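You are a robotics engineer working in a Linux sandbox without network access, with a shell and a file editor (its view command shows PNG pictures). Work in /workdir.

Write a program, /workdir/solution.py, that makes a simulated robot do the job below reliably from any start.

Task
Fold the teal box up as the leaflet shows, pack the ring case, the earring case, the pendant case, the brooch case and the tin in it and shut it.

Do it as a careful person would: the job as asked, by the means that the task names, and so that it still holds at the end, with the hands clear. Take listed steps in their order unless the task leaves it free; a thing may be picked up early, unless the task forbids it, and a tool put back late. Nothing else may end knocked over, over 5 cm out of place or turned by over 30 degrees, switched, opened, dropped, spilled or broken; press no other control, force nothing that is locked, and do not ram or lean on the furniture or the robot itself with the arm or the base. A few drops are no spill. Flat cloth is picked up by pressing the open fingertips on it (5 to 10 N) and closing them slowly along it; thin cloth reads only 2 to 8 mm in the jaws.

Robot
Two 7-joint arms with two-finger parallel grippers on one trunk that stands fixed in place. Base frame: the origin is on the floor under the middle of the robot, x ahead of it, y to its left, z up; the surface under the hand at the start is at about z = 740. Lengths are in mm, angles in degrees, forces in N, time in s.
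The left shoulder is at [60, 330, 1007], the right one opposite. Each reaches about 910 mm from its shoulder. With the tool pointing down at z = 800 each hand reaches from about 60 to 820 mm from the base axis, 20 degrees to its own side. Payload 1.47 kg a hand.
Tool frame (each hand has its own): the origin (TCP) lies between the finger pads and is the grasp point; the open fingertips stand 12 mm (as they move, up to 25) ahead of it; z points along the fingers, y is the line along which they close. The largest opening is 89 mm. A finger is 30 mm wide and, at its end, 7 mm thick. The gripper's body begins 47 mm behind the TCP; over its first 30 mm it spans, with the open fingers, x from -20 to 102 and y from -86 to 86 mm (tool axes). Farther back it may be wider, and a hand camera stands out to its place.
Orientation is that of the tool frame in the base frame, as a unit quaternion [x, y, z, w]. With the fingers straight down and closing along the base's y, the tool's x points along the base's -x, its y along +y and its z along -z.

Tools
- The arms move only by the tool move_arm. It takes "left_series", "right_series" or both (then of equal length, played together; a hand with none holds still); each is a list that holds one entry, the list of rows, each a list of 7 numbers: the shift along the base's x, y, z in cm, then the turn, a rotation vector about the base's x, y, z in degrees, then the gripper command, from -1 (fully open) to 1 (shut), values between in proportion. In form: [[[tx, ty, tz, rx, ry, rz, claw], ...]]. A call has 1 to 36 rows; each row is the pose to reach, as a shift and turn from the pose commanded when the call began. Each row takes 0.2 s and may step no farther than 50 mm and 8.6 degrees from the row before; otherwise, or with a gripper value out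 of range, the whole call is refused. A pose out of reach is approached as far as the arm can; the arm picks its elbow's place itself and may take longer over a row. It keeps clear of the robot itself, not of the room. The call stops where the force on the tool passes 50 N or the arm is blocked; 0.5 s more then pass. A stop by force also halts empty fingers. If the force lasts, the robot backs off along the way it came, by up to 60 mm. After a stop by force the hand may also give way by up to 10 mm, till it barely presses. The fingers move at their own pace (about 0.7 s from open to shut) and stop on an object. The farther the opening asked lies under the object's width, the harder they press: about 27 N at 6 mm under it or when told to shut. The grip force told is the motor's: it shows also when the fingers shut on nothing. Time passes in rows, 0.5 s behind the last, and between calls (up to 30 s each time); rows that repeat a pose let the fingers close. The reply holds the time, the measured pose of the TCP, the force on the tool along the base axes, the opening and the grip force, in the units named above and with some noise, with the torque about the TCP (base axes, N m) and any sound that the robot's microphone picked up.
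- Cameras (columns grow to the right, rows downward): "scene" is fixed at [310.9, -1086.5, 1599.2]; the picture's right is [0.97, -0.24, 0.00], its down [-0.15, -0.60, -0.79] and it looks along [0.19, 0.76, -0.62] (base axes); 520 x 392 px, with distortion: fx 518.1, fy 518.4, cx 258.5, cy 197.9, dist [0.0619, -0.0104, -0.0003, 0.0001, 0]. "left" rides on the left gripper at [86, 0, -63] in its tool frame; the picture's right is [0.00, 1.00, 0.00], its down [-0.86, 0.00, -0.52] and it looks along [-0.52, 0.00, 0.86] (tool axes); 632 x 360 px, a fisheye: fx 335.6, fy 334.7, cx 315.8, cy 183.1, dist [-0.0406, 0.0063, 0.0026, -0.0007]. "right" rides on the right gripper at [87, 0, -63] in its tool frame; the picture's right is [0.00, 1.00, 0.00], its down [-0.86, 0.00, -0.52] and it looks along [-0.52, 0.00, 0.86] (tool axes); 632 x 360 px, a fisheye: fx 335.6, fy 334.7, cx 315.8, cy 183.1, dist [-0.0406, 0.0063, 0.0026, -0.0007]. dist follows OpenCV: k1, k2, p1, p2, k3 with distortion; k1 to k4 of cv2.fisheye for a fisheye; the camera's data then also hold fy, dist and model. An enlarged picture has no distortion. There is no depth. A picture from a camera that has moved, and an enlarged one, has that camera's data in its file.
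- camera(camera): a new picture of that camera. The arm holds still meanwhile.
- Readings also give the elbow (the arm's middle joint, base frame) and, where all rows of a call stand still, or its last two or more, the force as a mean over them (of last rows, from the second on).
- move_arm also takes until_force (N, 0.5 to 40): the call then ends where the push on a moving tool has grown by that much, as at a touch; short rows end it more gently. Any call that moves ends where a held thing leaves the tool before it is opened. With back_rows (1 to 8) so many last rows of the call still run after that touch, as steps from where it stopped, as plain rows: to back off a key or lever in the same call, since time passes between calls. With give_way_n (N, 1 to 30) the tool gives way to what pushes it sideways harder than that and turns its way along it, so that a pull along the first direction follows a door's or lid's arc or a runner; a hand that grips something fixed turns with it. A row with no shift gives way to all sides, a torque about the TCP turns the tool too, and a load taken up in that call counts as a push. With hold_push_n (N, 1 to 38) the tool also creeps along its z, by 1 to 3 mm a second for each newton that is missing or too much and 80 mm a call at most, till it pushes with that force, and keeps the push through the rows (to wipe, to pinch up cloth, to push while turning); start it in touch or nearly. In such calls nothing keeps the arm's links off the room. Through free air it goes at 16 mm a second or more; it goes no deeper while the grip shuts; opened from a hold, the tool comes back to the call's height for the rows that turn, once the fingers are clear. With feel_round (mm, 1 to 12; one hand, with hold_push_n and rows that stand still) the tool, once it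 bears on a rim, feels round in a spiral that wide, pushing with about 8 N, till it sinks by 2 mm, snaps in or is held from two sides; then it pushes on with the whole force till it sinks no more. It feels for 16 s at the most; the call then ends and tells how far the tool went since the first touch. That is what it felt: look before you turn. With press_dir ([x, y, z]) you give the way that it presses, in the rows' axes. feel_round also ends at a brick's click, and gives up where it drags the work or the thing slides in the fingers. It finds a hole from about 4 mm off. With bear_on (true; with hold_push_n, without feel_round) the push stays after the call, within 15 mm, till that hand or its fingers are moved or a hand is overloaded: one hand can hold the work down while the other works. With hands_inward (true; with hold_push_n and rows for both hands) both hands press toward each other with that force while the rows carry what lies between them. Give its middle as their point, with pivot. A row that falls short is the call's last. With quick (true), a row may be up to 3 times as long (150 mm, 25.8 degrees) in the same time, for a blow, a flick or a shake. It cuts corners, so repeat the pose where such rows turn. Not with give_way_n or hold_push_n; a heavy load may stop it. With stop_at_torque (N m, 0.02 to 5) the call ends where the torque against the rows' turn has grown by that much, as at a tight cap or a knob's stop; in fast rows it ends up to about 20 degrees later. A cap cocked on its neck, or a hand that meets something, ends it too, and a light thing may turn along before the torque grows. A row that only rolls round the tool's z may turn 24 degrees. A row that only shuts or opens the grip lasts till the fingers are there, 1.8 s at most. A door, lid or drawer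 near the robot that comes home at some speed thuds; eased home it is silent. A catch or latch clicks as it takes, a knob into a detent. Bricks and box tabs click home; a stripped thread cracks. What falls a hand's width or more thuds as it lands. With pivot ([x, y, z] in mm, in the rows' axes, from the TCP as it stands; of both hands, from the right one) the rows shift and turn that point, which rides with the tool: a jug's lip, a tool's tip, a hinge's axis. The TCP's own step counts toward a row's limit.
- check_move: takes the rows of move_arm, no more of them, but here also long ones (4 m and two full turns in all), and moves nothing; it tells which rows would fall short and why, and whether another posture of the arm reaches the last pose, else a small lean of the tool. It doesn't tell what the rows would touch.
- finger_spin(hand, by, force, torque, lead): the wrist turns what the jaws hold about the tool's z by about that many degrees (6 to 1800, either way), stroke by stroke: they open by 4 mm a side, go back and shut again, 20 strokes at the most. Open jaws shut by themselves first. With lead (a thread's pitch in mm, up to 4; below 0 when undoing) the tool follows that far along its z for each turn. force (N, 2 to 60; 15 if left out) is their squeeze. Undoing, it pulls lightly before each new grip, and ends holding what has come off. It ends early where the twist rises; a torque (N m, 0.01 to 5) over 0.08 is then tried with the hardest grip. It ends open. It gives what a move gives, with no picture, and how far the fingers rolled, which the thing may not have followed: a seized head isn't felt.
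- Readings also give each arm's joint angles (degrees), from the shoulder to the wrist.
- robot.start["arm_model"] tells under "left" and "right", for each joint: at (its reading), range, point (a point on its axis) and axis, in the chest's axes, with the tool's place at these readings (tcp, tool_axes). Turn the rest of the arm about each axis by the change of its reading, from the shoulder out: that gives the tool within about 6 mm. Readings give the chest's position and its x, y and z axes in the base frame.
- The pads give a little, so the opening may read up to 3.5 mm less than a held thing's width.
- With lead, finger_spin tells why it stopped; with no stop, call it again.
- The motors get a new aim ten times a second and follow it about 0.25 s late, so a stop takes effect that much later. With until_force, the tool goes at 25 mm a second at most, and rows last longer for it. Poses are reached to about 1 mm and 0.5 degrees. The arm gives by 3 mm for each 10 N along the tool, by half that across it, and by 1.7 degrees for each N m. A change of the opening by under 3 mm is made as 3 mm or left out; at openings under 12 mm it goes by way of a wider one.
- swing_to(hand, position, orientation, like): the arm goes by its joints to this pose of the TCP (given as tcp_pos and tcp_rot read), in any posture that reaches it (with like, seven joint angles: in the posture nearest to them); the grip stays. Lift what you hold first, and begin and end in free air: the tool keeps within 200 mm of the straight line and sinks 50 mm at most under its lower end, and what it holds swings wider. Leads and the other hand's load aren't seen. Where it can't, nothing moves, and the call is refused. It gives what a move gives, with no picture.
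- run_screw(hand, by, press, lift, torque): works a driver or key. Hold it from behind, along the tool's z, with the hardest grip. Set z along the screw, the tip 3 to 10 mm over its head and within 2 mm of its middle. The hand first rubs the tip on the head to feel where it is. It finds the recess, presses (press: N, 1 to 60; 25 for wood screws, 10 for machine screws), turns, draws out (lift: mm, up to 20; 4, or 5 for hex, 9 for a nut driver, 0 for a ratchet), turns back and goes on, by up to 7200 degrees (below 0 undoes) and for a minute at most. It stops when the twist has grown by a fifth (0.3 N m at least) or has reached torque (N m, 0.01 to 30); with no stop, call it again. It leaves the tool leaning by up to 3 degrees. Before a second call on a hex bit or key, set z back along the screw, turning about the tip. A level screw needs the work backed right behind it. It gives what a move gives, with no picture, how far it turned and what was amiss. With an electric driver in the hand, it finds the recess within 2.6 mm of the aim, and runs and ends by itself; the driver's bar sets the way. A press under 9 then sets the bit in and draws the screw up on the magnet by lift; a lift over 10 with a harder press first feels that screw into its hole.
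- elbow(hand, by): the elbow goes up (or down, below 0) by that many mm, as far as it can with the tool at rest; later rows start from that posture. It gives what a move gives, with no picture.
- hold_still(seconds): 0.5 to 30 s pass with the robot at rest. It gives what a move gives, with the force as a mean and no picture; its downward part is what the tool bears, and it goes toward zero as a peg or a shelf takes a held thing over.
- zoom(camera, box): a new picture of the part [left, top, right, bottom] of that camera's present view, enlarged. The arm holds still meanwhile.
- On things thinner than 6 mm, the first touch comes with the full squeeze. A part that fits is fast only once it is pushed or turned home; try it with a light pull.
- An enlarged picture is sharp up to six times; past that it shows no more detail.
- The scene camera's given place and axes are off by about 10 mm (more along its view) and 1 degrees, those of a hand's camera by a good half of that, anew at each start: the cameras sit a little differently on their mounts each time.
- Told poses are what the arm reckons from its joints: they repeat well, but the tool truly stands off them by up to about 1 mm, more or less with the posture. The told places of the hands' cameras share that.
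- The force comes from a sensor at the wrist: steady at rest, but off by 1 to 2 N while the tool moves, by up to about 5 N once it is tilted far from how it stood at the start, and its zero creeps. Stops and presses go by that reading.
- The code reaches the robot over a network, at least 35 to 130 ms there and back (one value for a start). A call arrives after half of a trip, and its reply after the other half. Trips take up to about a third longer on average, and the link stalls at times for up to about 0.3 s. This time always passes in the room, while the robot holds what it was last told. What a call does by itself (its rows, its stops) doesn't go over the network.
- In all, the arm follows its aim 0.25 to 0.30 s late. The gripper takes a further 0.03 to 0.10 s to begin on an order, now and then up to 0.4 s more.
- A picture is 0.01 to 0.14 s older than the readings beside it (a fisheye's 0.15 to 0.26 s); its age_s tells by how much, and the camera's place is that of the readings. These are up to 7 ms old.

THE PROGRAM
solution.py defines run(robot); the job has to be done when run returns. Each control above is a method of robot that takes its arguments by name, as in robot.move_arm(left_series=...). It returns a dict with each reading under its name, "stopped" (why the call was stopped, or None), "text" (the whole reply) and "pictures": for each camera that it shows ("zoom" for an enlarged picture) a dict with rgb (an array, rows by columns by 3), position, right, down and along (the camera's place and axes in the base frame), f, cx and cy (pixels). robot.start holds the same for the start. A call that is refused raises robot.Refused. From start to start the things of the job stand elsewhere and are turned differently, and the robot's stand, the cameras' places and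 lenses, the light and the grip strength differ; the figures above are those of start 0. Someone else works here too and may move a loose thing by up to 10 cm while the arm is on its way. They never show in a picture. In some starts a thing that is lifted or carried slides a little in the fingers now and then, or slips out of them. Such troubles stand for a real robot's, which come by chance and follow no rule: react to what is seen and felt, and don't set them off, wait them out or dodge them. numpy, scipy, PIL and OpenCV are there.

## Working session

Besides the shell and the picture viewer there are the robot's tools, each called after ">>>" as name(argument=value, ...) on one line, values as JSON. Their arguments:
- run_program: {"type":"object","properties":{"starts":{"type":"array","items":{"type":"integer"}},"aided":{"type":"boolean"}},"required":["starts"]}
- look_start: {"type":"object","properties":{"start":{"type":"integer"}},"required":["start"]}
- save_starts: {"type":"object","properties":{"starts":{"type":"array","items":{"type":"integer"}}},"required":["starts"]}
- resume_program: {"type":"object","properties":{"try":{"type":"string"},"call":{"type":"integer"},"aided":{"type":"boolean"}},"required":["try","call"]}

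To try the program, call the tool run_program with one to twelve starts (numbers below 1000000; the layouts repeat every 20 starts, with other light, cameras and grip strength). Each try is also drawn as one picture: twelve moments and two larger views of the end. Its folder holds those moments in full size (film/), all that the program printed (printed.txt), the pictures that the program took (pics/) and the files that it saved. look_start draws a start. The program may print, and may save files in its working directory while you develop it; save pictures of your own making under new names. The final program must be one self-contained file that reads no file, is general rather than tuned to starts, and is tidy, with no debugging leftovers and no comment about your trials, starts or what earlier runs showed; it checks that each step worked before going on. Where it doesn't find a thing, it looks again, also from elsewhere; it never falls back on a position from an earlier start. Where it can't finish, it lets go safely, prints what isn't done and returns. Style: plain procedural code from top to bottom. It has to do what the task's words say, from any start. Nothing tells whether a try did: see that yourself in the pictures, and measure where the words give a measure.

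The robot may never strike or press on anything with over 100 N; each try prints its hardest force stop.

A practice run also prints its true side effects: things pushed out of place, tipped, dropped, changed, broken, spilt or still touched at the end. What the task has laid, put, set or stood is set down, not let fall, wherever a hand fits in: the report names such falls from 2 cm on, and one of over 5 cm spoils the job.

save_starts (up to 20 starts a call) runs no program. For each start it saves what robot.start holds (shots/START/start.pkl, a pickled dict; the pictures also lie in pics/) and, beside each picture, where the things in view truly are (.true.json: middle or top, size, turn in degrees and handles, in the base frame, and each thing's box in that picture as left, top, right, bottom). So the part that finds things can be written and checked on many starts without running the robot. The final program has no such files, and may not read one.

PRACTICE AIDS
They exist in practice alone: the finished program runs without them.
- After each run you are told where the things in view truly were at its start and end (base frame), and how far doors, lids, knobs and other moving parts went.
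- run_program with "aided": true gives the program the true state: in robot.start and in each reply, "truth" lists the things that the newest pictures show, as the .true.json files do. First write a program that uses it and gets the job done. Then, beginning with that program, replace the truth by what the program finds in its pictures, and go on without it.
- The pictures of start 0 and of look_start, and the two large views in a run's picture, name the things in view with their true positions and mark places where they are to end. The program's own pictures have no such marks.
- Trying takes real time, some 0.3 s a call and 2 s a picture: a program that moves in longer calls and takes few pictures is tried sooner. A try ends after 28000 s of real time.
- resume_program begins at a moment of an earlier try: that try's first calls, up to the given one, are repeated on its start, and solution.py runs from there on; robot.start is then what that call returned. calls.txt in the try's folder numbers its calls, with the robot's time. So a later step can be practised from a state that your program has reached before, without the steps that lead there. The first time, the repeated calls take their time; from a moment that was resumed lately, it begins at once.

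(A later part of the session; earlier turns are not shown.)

View /workdir/v/m.png

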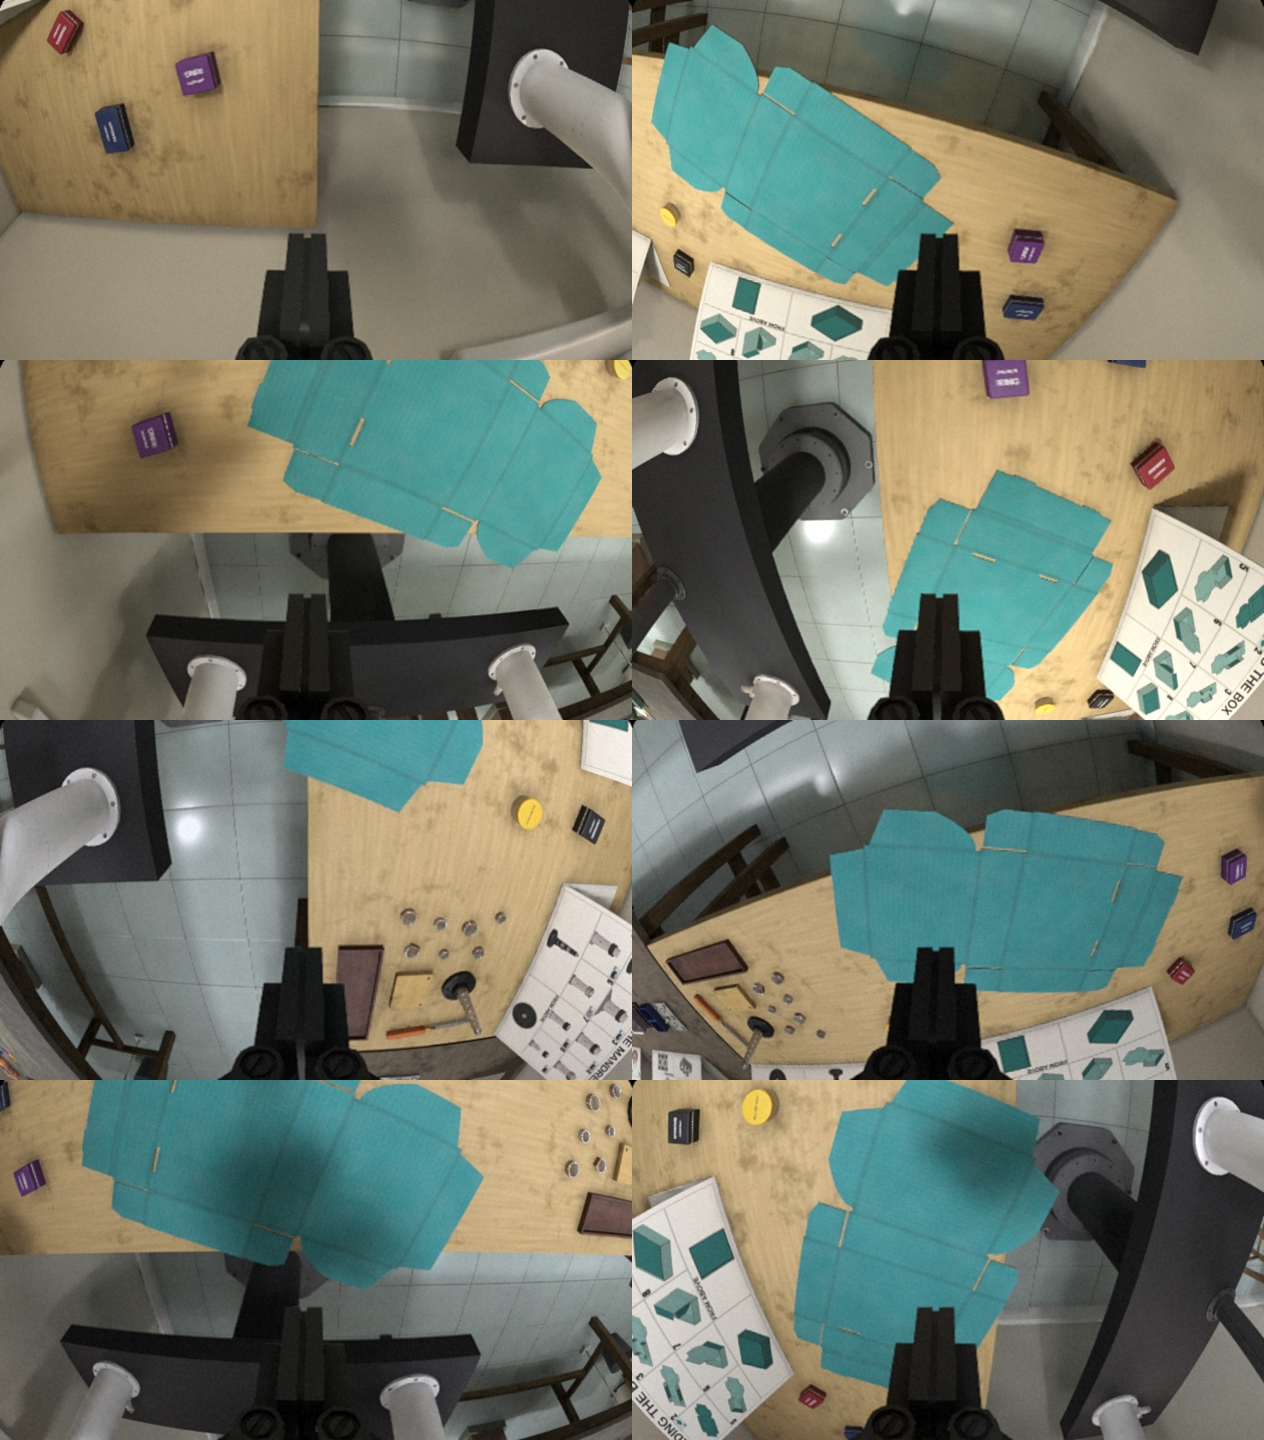

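```bash
cd /workdir && cat dev/e14.py; for r in 017 018 019 020 021 022; do echo "== $r"; tail -n 3 runs/${r}_start0/solution.py | cut -c1-200; head -3 runs/${r}_start0/printed.txt | cut -c1-200; wc -l runs/${r}_start0/calls.txt runs/${r}_start0/log.txt; done; dev/L 017 170 | tail -100
```

```text
def run(robot):
    init(robot); setbox(); resync(); h=FH
    for i in range(9):
        nudge(h,(0,0,-2.5)); rep(h,f'{i}'); allang(cams=('scene',))
        if Fl(h)[2]>42: break
    nudge(h,(0,0,10)); rep(h); allang(cams=('scene',))
    to(h,(None,None,claw_of(30),4)); to(h,(S['cmd'][h][0]+Z*90,None,None)); allang('end')
== 017
        to(h,at((0,v+g/2,z),R,g,3),STILL); rep(h,f'{phi} {th} {v:.0f} {z:.0f} {g:.0f}'); allang()
        if np.linalg.norm(Fl(h))>30: break
    to(h,(None,None,claw_of(30),4)); to(h,(S['cmd'][h][0]+Z*90,None,None)); allang('end')
 274 runs/017_start0/calls.txt
  24 runs/017_start0/log.txt
 298 total
== 018
        if Fl(h)[2]>42: break
    nudge(h,(0,0,10)); rep(h); allang(cams=('scene',))
    to(h,(None,None,claw_of(30),4)); to(h,(S['cmd'][h][0]+Z*90,None,None)); allang('end')
 293 runs/018_start0/calls.txt
  22 runs/018_start0/log.txt
 315 total
== 019
        if Fl(h)[2]>40: break
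    shot('right','r')
    to(FH,(None,None,claw_of(30),4)); allang('open');  nudge(h,(0,0,40)); allang('end'); to(FH,(S['cmd'][FH][0]+Z*90,None,None))
 303 runs/019_start0/calls.txt
  35 runs/019_start0/log.txt
 338 total
== 020
        if Fl(h)[2]>44: break
    to(FH,(None,None,claw_of(8),4)); rep(FH); a1('tight'); rep(h)
    nudge(h,(0,0,20)); a1('up'); to(FH,(None,None,claw_of(30),4)); a1('open');  nudge(h,(0,0,40)); to(FH,(S['cmd'][FH][0]+Z*90,None,None)); a1('end')
 321 runs/020_start0/calls.txt
  41 runs/020_start0/log.txt
 362 total
== 021
        if Fl(h)[2]>44: break
    print(S['r']['text'])
    nudge(h,(0,0,30)); a1('up'); nudge(h,(0,60,100)); a1('end'); snap('a',B(0,60,30),50); shot('left','l')
  366 runs/021_start0/calls.txt
   59 runs/021_start0/log.txt
  425 total
== 022
        e=lidpt(b,l,153)+50*np.array([-cs(b+l+f)[0],cs(b+l+f)[1]])
        to(h,(p0+D(0,*(e-e0)),None,None,3),STILL); rep(h,f'{b} {l}'); allang()
    snap('a',B(0,-120,60),90)
  446 runs/022_start0/calls.txt
   21 runs/022_start0/log.txt
  467 total
  box [539.0, 20.0, 741.0] -179.0 0
[90 62 44 91 0] t=271.8 l tcp=[ -0.   44.7 115.2] F=[0.4 1.5 2.6] gap=0.0 
   A  fw=91 iw=47 lbe=78 lfe=92 ls=80 rfe=93 rs=83 wt=12 [0. 0.] -179.0 0
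[90 75 40 80 58] t=273.7 l tcp=[ -0.2  68.1 102.5] F=[-0.1 -1.2  3.4] gap=58.0 
   A  fw=89 iw=61 lbe=78 lfe=90 ls=80 rbe=-39 rfe=90 rs=83 wt=14 [0. 0.] -179.0 0
[90 90 39 68 59] t=275.6 l tcp=[ 0.1 67.1 89. ] F=[ 0.1 -1.1  3.1] gap=58.0 
   A  fw=88 iw=78 lbe=78 lfe=89 ls=80 rbe=-39 rfe=89 rs=83 wt=14 [0. 0.] -179.0 0
[90 105 40 57 58] t=277.5 l tcp=[ 0.1 67.3 79.2] F=[-0.4 -0.3  3.7] gap=58.0 
   A  fw=89 iw=90 lbe=78 lfe=90 ls=80 rbe=-39 rfe=89 rs=83 wt=13 [0. 0.] -179.0 0
[90 118 43 49 53] t=279.4 l tcp=[ 0.1 67.1 73. ] F=[-0.9 -1.7  6.8] gap=53.6 
   A  fw=90 iw=101 lbe=78 lfe=90 ls=81 rfe=90 rs=83 wt=11 [0. 0.] -179.0 0
[90 130 46 41 42] t=282.4 l tcp=[ 0.5 63.2 68.4] F=[-1.3 -1.6  8.2] gap=42.8 stopped in row 5 (left hand): the held thing left the tool; the comman
   A  fw=90 iw=108 lbe=78 lfe=90 ls=82 rfe=90 rs=83 wt=11 [0. 1.] -179.0 0
[90 142 51 34 34] t=284.4 l tcp=[ 1.1 65.6 66.4] F=[-3.5  1.  14.8] gap=35.6 
   A  fw=90 iw=113 lbe=78 lfe=90 ls=83 rfe=90 rs=83 wt=15 [0. 0.] -179.0 0
[90 154 57 29 27] t=286.3 l tcp=[ 1.3 68.2 64.1] F=[-5.5  1.6 19.1] gap=31.0 
   A  fw=90 iw=117 lbe=78 lfe=90 ls=84 rfe=90 rs=84 wt=20 [0. 0.] -179.0 0
[90 166 64 24 19] t=288.8 l tcp=[ 1.4 71.1 58.3] F=[-6.1  1.2 19.4] gap=24.8 
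   A  fw=90 iw=119 lbe=78 lfe=90 ls=86 rfe=90 rs=86 wt=32 [0. 0.] -179.0 0
[90 180 73 20 9] t=291.2 l tcp=[ 1.6 77.  51.1] F=[-3.6  1.  14.3] gap=11.9 
   A  fw=90 iw=122 lbe=78 lfe=90 ls=87 rfe=90 rs=87 wt=53 [0. 0.] -179.0 0
[90 180 77 20 0] t=293.3 l tcp=[ 1.8 78.4 49.4] F=[-2.3  3.2 10.8] gap=9.4 
   A  fw=90 iw=121 lbe=78 lfe=90 ls=88 rfe=90 rs=88 wt=59 [0. 0.] -179.0 0
   A end fw=51 iw=72 lbe=78 lfe=85 ls=87 rfe=85 rs=88 wt=29 [0. 4.] -179.0 0
```

```bash
cd /workdir && dev/L 016 150 | head -75; echo; dev/L 018 150; echo; sed -n '/^def run/,$p' runs/019_start0/solution.py; dev/L 019 150; echo; dev/L 020 150; echo; dev/L 021 150 | cut -c1-120 | head -42; head -3 runs/0{17,18,19,20,21,22}_start0/calls.txt | cut -c1-200
```

```text
[lean] t=25.9 r tcp=[-16.9 -61.4  29.6] F=[-7.8 -0.4 32. ] gap=0.0 
  box [538.0, 16.0, 741.0] 178.0 0
[seat] t=42.7 l tcp=[161.3  38.8  25.1] F=[12.9  0.7  0.5] gap=0.0 
  lift a=36.2 r=56.6 N=10.1 T=3.7
[seat] t=56.5 l tcp=[168.6  35.2  26.6] F=[ 9.3 -1.5  1.9] gap=0.0 
  lift a=58.9 r=57.1 N=5.2 T=2.5
  over 142 4.8 [ 4.5 -0.7  2.7] 137.8
  over 146 5.4 [3.6 0.4 4.2] 139.7
  over 150 6.8 [3.7 0.4 5.7] 142.0
  over 154 8.7 [3.9 0.7 7.8] 143.8
  over 158 10.2 [3.7 0.9 9.6] 146.0
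  over 162 12.0 [ 2.8  1.6 11.7] 147.5
  over 166 14.2 [ 0.8  2.5 14.3] 150.0
   A side rest lbe=-18 lfe=-18 ls=87 [-1.  1.] 179.0 0
[lean] t=92.5 l tcp=[19.6 62.8 30.4] F=[ 4.3  0.  30.9] gap=0.0 
  box [537.0, 17.0, 741.0] 179.0 0
[seat] t=104.1 r tcp=[-163.7  -35.3   24.3] F=[-12.7  -1.6   6.4] gap=0.0 
  lift a=36.1 r=55.9 N=11.5 T=4.0
[seat] t=117.4 r tcp=[-169.9  -35.1   24.4] F=[-6.2 -0.5  3.2] gap=0.0 
  lift a=61.3 r=57.2 N=6.3 T=3.3
  over 142 4.9 [-5.  -0.9  2.5] 137.4
  over 146 6.7 [-5.7 -1.4  4.5] 140.3
  over 150 8.2 [-7.  -2.1  5.8] 142.6
  over 154 11.1 [-8.2 -2.9  8.7] 145.7
  over 158 12.7 [-8.7 -3.4 10.5] 148.3
  over 162 12.9 [-8.1 -3.5 11.3] 153.7
  over 166 9.0 [-5.4 -1.4  8.2] 158.3
  over 170 13.3 [-8.  -3.1 12.5] 160.2
   A side rest lfe=-18 ls=87 rbe=-39 rfe=-39 rs=94 [ 2. -1.] -180.0 0
  box [539.0, 16.0, 741.0] -180.0 0
  ear (108, 62) [ 0.  -0.1 -0. ] -39.1 None
  ear (95, 60) [-0.   0.  -0.1] -39.1 None
  ear (62, 15) [-0.1 -0.   0. ] -39.1 93.5
  ear (72, -26) [ 0.1 -0.  -0. ] -39.1 93.5
  rest -39.1 93.5
  ear (108, 62) [ 0.2 -2.4  1.3] 4.8 87.2
  ear (95, 60) [-0.2 -2.7  1.1] 17.3 87.8
  ear (62, 15) [ 0.4 -0.8 -0.2] 88.8 87.0
  ear (72, -26) [-0.4 -0.3 -0. ] 149.5 82.2
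  rest 78.1 81.4
[lean] t=195.9 r tcp=[  0.4 -44.7  29.6] F=[-1.  -8.3 30.5] gap=0.0 
  box [539.0, 18.0, 741.0] -179.0 0
  ear (108, 62) [0.4 3.4 1.5] 5.6 84.9
  ear (95, 60) [-0.1  3.   1.2] 18.9 85.6
  ear (62, 15) [ 0.1  0.9 -0.1] 92.1 86.3
  ear (72, -26) [-0.4  0.   0.1] 149.6 82.9
  rest 78.3 81.8
  ear (108, 62) [-0.1  5.  -1. ] 0.9 92.8
  ear (95, 60) [0.7 3.3 0.2] 20.5 86.4
  ear (62, 15) [-0.2  1.  -0.3] 92.8 87.0
  ear (72, -26) [0.7 0.2 0.2] 150.6 84.9
  rest 79.2 84.0
[seat] t=250.1 l tcp=[  0.6 208.3  24.8] F=[-0.2 15.5  2.8] gap=0.0 
  lift a=43.4 r=58.1 N=16.1 T=3.4
[seat] t=264.4 l tcp=[  0.6 211.1  24.8] F=[0.  7.2 2.2] gap=0.0 
  lift a=59.2 r=63.2 N=18.7 T=5.8
[front up] t=270.0 l tcp=[  0.2  52.2 120.5] F=[0.4 0.4 1.8] gap=0.0 
   A  fw=86 iw=46 lbe=78 lfe=89 ls=80 rbe=-39 rfe=89 rs=83 wt=12 [0. 2.] -179.0 0
[90 62] t=271.9 l tcp=[ -0.2  44.3 114.8] F=[-0.1  2.7  1. ] gap=0.0 
   A  fw=91 iw=47 lbe=78 lfe=94 ls=80 rfe=96 rs=83 wt=13 [0. 2.] -179.0 0
[90 75] t=273.8 l tcp=[ -0.2  60.2 104.6] F=[-0.7 -1.1  2.3] gap=44.6 
   A  fw=89 iw=63 lbe=78 lfe=89 ls=80 rbe=-39 rfe=89 rs=83 wt=13 [0. 2.] -179.0 0
[90 90] t=275.7 l tcp=[ 0.2 60.1 91.9] F=[ 0.  -0.9  1.9] gap=44.6 
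   A  fw=87 iw=79 lbe=78 lfe=89 ls=80 rbe=-39 rfe=89 rs=83 wt=13 [0. 2.] -179.0 0
[90 105] t=278.3 l tcp=[ 1.5 61.2 89.5] F=[-5.   4.1 14. ] gap=43.9 stopped in row 5 (left hand): the held thing left the tool; the comman
   A  fw=91 iw=78 lbe=78 lfe=97 ls=80 rbe=-39 rfe=100 rs=83 wt=12 [0. 2.] -179.0 0
[90 120] t=280.7 l tcp=[ 2.  65.  86.7] F=[-9.4  6.9 28.9] gap=42.5 
   A  fw=93 iw=81 lbe=78 lfe=104 ls=80 rbe=-39 rfe=113 rs=83 wt=14 [0. 2.] -179.0 0

  box [539.0, 20.0, 741.0] -179.0 0
[0] t=294.7 l tcp=[ 1.9 78.3 49.5] F=[-4.3  4.3 14.9] gap=9.4 
   A  fw=90 iw=120 lbe=78 lfe=90 ls=88 rfe=90 rs=88 wt=59 [0. 0.] -179.0 0
[1] t=296.0 l tcp=[ 1.9 78.3 49.4] F=[-7.2  5.8 20.7] gap=9.4 
   A  fw=90 iw=120 lbe=78 lfe=90 ls=88 rfe=90 rs=88 wt=60 [0. 0.] -179.0 0
[2] t=297.3 l tcp=[ 2.  78.3 49.4] F=[-9.   6.8 24.6] gap=9.4 
   A  fw=90 iw=120 lbe=78 lfe=90 ls=88 rfe=90 rs=88 wt=60 [0. 0.] -179.0 0
[3] t=298.6 l tcp=[ 2.5 78.1 48.6] F=[-10.7   7.8  29. ] gap=9.4 
   A  fw=90 iw=119 lbe=78 lfe=90 ls=88 rfe=90 rs=88 wt=60 [0. 0.] -179.0 0
[4] t=299.9 l tcp=[ 2.8 78.3 47.1] F=[-9.8  7.8 29.6] gap=9.4 
   A  fw=90 iw=119 lbe=78 lfe=90 ls=88 rfe=90 rs=88 wt=61 [ 1. -0.] -179.0 0
[5] t=301.2 l tcp=[ 3.6 77.9 44.7] F=[-9.1  7.5 30. ] gap=9.4 
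   A  fw=90 iw=119 lbe=78 lfe=90 ls=88 rfe=90 rs=88 wt=61 [ 1. -0.] -179.0 0
[6] t=302.5 l tcp=[ 4.3 77.9 42.8] F=[-8.1  7.3 30.3] gap=9.4 
   A  fw=90 iw=119 lbe=78 lfe=90 ls=88 rfe=90 rs=88 wt=61 [ 1. -0.] -179.0 0
[7] t=303.9 l tcp=[ 4.6 78.  41.2] F=[-7.2  7.  30.6] gap=9.4 
   A  fw=90 iw=118 lbe=78 lfe=90 ls=88 rfe=90 rs=88 wt=61 [ 1. -0.] -179.0 0
[8] t=305.2 l tcp=[ 5.3 78.  38.6] F=[-6.5  7.9 30.7] gap=9.4 
   A  fw=90 iw=118 lbe=78 lfe=90 ls=88 rfe=90 rs=88 wt=62 [ 1. -0.] -179.0 0
[] t=306.5 l tcp=[ 5.3 78.  38.6] F=[ 3.6  2.6 11.7] gap=9.4 
   A  fw=90 iw=118 lbe=78 lfe=90 ls=88 rfe=90 rs=88 wt=62 [ 1. -0.] -179.0 0
   A end fw=51 iw=72 lbe=78 lfe=85 ls=87 rfe=86 rs=89 wt=35 [0. 8.] -179.0 0

def run(robot):
    init(robot); setbox(); resync(); h=BH
    free(BH); R=tool((.4,.1,-1),(0,-1,0))
    to(h,at((-70,-20,110),R),at((-85,78,100),R),at((-85,78,80),R),STILL); zero(h); down(h,(-85,78,66),R,f=5)
    for i in range(10):
        nudge(h,(0,0,-2.5)); rep(h,f'{i}'); rep(FH); allang(cams=('scene',))
        if Fl(h)[2]>40: break
    shot('right','r')
    to(FH,(None,None,claw_of(30),4)); allang('open');  nudge(h,(0,0,40)); allang('end'); to(FH,(S['cmd'][FH][0]+Z*90,None,None))
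  box [539.0, 20.0, 741.0] -179.0 0
   RESYNC right [ 1.3 -3.9 20.6] [0.1, -1.3, -1.8]
   TXT right hand out of reach, approached as far as the arm can: row 7 (row 7: the arm would meet the other arm; short by 4.0 mm and 0.0 degrees)
[0] t=303.4 r tcp=[-95.1  76.1  87.4] F=[-0.5 -0.9  2.8] gap=0.0 
[] t=303.4 l tcp=[ 2.1 78.1 49.4] F=[-1.8  2.8 10.3] gap=9.4 
   A  fw=90 iw=120 lbe=78 lfe=90 ls=88 rbe=-39 rfe=90 rs=88 wt=60 [0. 0.] -179.0 0
[1] t=304.8 r tcp=[-94.8  76.3  86.7] F=[-1.8 -2.5  6.1] gap=0.0 
[] t=304.8 l tcp=[ 2.1 78.2 49.4] F=[-1.6  2.8 10.1] gap=9.4 
   A  fw=90 iw=120 lbe=78 lfe=90 ls=88 rbe=-39 rfe=90 rs=88 wt=60 [0. 0.] -179.0 0
[2] t=306.1 r tcp=[-94.8  76.4  86.5] F=[-2.9 -3.9  9.6] gap=0.0 
[] t=306.1 l tcp=[ 2.1 78.2 49.3] F=[-1.6  2.9  9.8] gap=9.4 
   A  fw=90 iw=119 lbe=78 lfe=90 ls=88 rbe=-39 rfe=90 rs=88 wt=60 [0. 0.] -179.0 0
[3] t=307.4 r tcp=[-94.6  76.6  86.3] F=[-4.2 -5.2 12.9] gap=0.0 
[] t=307.4 l tcp=[ 2.2 78.3 49.2] F=[-1.4  3.   9.5] gap=9.4 
   A  fw=90 iw=119 lbe=78 lfe=90 ls=88 rbe=-39 rfe=90 rs=88 wt=61 [ 1. -0.] -179.0 0
[4] t=308.7 r tcp=[-94.5  76.7  86.2] F=[-4.6 -5.3 15.6] gap=0.0 
[] t=308.7 l tcp=[ 2.4 78.4 49.1] F=[-0.9  3.   9.2] gap=9.4 
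   A  fw=90 iw=119 lbe=78 lfe=90 ls=88 rbe=-39 rfe=90 rs=88 wt=61 [ 1. -0.] -179.0 0
[5] t=310.0 r tcp=[-94.4  77.1  86.2] F=[-6.4 -7.2 20.4] gap=0.0 
[] t=310.0 l tcp=[ 2.6 78.6 49. ] F=[-0.7  3.4  8.9] gap=9.4 
   A  fw=90 iw=118 lbe=78 lfe=90 ls=88 rbe=-39 rfe=90 rs=88 wt=61 [ 1. -0.] -180.0 1
[6] t=311.3 r tcp=[-94.4  77.8  86.2] F=[-7.7 -8.6 23.6] gap=0.0 
[] t=311.3 l tcp=[ 2.9 78.9 48.9] F=[-0.3  3.8  8.5] gap=9.4 
   A  fw=90 iw=118 lbe=78 lfe=90 ls=88 rbe=-39 rfe=90 rs=88 wt=62 [ 1. -0.] -180.0 1
[7] t=312.8 r tcp=[-94.2  78.1  86.1] F=[-8.8 -9.4 27.7] gap=0.0 
[] t=312.8 l tcp=[ 3.1 79.1 48.8] F=[0.4 4.1 8. ] gap=9.4 
   A  fw=90 iw=117 lbe=78 lfe=90 ls=88 rbe=-39 rfe=90 rs=88 wt=63 [ 1. -0.] -180.0 1
[8] t=314.1 r tcp=[-93.7  78.4  85.9] F=[-10.1 -10.6  31. ] gap=0.0 
[] t=314.1 l tcp=[ 3.3 79.4 48.5] F=[0.9 4.4 7.6] gap=9.4 
   A  fw=90 iw=116 lbe=78 lfe=90 ls=88 rbe=-39 rfe=90 rs=88 wt=64 [ 1. -0.] -180.0 1
[9] t=315.4 r tcp=[-93.5  78.6  85.8] F=[-10.5 -10.6  33.6] gap=0.0 
[] t=315.4 l tcp=[ 3.6 79.5 48.3] F=[1.7 4.5 7.1] gap=9.7 
   A  fw=90 iw=114 lbe=78 lfe=90 ls=88 rbe=-39 rfe=90 rs=88 wt=66 [1. 1.] -180.0 1
   A open fw=90 iw=108 lbe=78 lfe=90 ls=88 rbe=-39 rfe=90 rs=88 wt=70 [2. 2.] -180.0 6
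   A end fw=88 iw=99 lbe=78 lfe=89 ls=88 rbe=-39 rfe=89 rs=88 wt=53 [ 2. 10.] -179.0 0

  box [539.0, 20.0, 741.0] -179.0 0
[0] t=307.3 r tcp=[-94.6  76.2  87.8] F=[-0.6 -0.1  1.2] gap=0.0 
      90.4 59.9 119.6 tab [75.2  3.6] 87.9 87.9 0
[1] t=308.6 r tcp=[-94.6  76.5  87. ] F=[-1.3 -0.9  4.3] gap=0.0 
      90.4 60.0 119.6 tab [75.3  3.6] 88.0 88.0 0
[2] t=309.9 r tcp=[-94.8  76.3  86.9] F=[ 0.3 -0.3  5.8] gap=0.0 
      90.4 60.0 119.5 tab [75.2  3.6] 88.0 88.0 0
[3] t=311.3 r tcp=[-94.8  76.3  86.6] F=[-0.8 -1.6  8.8] gap=0.0 
      90.4 60.1 119.4 tab [75.2  3.6] 88.0 88.0 0
[4] t=312.7 r tcp=[-94.8  76.3  86.5] F=[-1.1 -1.4 11.4] gap=0.0 
      90.4 60.2 119.3 tab [75.2  3.6] 88.0 88.0 0
[5] t=314.0 r tcp=[-94.6  76.3  86.4] F=[-1.3 -1.  13.9] gap=0.0 
      90.4 60.3 119.2 tab [75.1  3.6] 88.0 88.0 0
[6] t=315.4 r tcp=[-94.7  76.2  86.4] F=[ 0.4  0.3 14.5] gap=0.0 
      90.4 60.4 119.2 tab [75.2  3.6] 88.0 88.0 0
[] t=318.1 l tcp=[ 1.8 77.7 49.4] F=[ 0.1 -1.9  0.1] gap=13.7 
     loose 90.0 64.8 109.6 tab [69.6  3.4] 88.1 88.1 0
[7] t=319.4 r tcp=[-94.9  76.8  85.8] F=[-2.2 -1.  18.1] gap=0.0 
      89.6 66.6 107.5 tab [69.2  3.4] 88.1 88.1 0
[8] t=320.8 r tcp=[-95.   76.6  85.3] F=[-1.3 -1.  19.8] gap=0.0 
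      89.5 70.7 103.7 tab [69.4  2.9] 88.3 88.3 0
[9] t=322.1 r tcp=[-95.1  76.6  85.3] F=[-0.6 -1.2 22.3] gap=0.0 
      89.5 70.8 103.6 tab [69.4  2.9] 88.3 88.3 0
[10] t=323.4 r tcp=[-95.   76.4  85.3] F=[-1.  -1.7 24.1] gap=0.0 
      89.5 70.9 103.5 tab [69.4  2.9] 88.3 88.3 0
[11] t=324.7 r tcp=[-95.   76.4  85.3] F=[-1.3 -1.7 26.6] gap=0.0 
      89.5 70.9 103.4 tab [69.3  2.9] 88.3 88.3 0
[12] t=326.0 r tcp=[-95.1  76.3  85.2] F=[ 1.3  0.3 28. ] gap=0.0 
      89.5 71.0 103.4 tab [69.4  2.9] 88.3 88.3 0
[13] t=327.3 r tcp=[-95.1  76.4  85.2] F=[-2.3 -2.7 32.5] gap=0.0 
      89.5 71.1 103.2 tab [69.3  2.9] 88.3 88.3 0
[14] t=328.6 r tcp=[-95.2  76.3  85.1] F=[-0.3 -1.2 34. ] gap=0.0 
      89.5 71.1 103.1 tab [69.2  2.9] 88.3 88.3 0
[15] t=330.0 r tcp=[-95.2  76.2  85. ] F=[-0.6 -0.8 36.5] gap=0.0 
      89.5 71.2 103.0 tab [69.2  2.9] 88.3 88.3 0
[] t=331.7 l tcp=[ 1.8 77.9 49.6] F=[ 1.1 -0.5  0. ] gap=13.3 
     tight 89.5 71.1 103.2 tab [69.3  2.9] 88.3 88.3 0
[] t=331.7 r tcp=[-95.2  76.1  85.1] F=[-0.7 -0.9 36.7] gap=0.0 
     up 90.4 69.7 110.3 tab [75.2  2.6] 88.3 88.3 0
     open 90.4 69.9 109.0 tab [74.1  2.6] 88.4 88.4 0
     end 89.9 69.6 109.3 tab [74.1  2.7] 88.3 88.4 0

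  box [537.0, 16.0, 742.0] -178.0 0
[0] t=353.0 l tcp=[-0.5 76.8 89. ] F=[0.1 0.  0.3] gap=0.0 
      89.9 69.6 109.3 tab [74.1  2.7] 88.3 88.4 0
[1] t=354.3 l tcp=[-0.3 76.8 87.9] F=[-0.1  0.3  2.4] gap=0.0 
      89.9 69.6 109.3 tab [74.1  2.7] 88.3 88.4 0
[2] t=355.6 l tcp=[-0.3 76.8 87.7] F=[-1.7  1.2  6.5] gap=0.0 
      89.9 69.6 109.3 tab [74.1  2.7] 88.3 88.4 0
[3] t=356.9 l tcp=[-0.5 76.3 87.6] F=[-2.   0.8  9.2] gap=0.0 
      90.3 69.6 109.3 tab [74.1  2.6] 88.3 88.4 0
[4] t=358.3 l tcp=[-0.6 76.8 87.6] F=[ 0.1 -0.1 10.4] gap=0.0 
      89.9 69.7 109.2 tab [74.1  2.6] 88.3 88.4 0
[5] t=359.6 l tcp=[-0.6 76.7 87.4] F=[-1.1  0.5 13.4] gap=0.0 
      89.9 71.1 107.8 tab [74.   2.5] 88.4 88.4 0
[6] t=360.9 l tcp=[-0.6 76.4 86.8] F=[-1.8  0.7 15. ] gap=0.0 
      90.0 75.2 103.9 tab [74.1  2. ] 88.6 88.6 0
   TXT heard: click, click
[7] t=362.2 l tcp=[-1.  75.8 86.3] F=[-1.3  0.7 17.5] gap=0.0 
      90.2 80.0 99.2 tab [74.1  1.4] 88.8 88.8 0
[8] t=363.5 l tcp=[-1.  75.9 86.3] F=[-1.  -0.  19.3] gap=0.0 
      90.2 80.0 99.2 tab [74.1  1.4] 88.8 88.8 0
[9] t=364.8 l tcp=[-1.1 75.9 86.3] F=[-0.8  0.1 21.9] gap=0.0 
      90.2 80.0 99.2 tab [74.1  1.4] 88.8 88.8 0
[10] t=366.1 l tcp=[-1.1 75.7 86.2] F=[-1.2  0.5 24.8] gap=0.0 
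      90.4 80.2 99.0 tab [74.1  1.4] 88.8 88.8 0
[11] t=367.4 l tcp=[-1.1 75.6 85.8] F=[-2.1  1.1 27.7] gap=0.0 
      90.4 83.1 96.2 tab [74.1  1.1] 88.9 88.9 0
[12] t=368.7 l tcp=[-1.1 75.8 85.6] F=[-0.2  0.7 29.8] gap=0.0 
      90.4 84.5 94.7 tab [74.   0.9] 89.0 89.0 0
[13] t=370.1 l tcp=[-1.1 75.8 85.4] F=[-1.8  0.3 32.9] gap=0.0 
      90.4 86.2 93.0 tab [74.   0.7] 89.1 89.1 0
[14] t=371.4 l tcp=[-1.1 75.8 85.3] F=[-0.8  0.1 34. ] gap=0.0 
      90.4 87.0 92.4 tab [74.2  0.6] 89.1 89.1 0
[15] t=372.7 l tcp=[-1.2 75.8 85.2] F=[-0.9  0.5 36.7] gap=0.0 
      90.4 88.0 92.4 tab [75.2  0.5] 89.1 89.1 0
time: 372.7
left_tcp_pos: [533.2, 91.7, 825.2]
left_tcp_rot: [0.695, 0.719, 0.007, 0.015]
left_contact_force: [-0.9, 0.0, 36.5]
left_mean force: [-1.06, 0.17, 36.55]
left_moment: [0.09, 0.05, -0.01]
left_finger_gap: 0.0
left_grasp_force: 20.8
==> runs/017_start0/calls.txt <==
1 5.4 s swing_to
2 11.1 s swing_to
3 13.1 s move_arm

==> runs/018_start0/calls.txt <==
1 5.4 s swing_to
2 11.1 s swing_to
3 13.1 s move_arm

==> runs/019_start0/calls.txt <==
1 5.4 s swing_to
2 11.1 s swing_to
3 13.1 s move_arm

==> runs/020_start0/calls.txt <==
1 5.4 s swing_to
2 11.1 s swing_to
3 13.1 s move_arm

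==> runs/021_start0/calls.txt <==
1 5.4 s swing_to
2 11.1 s swing_to
3 13.1 s move_arm

==> runs/022_start0/calls.txt <==
1 5.4 s swing_to
2 11.1 s swing_to
3 13.1 s move_arm
```

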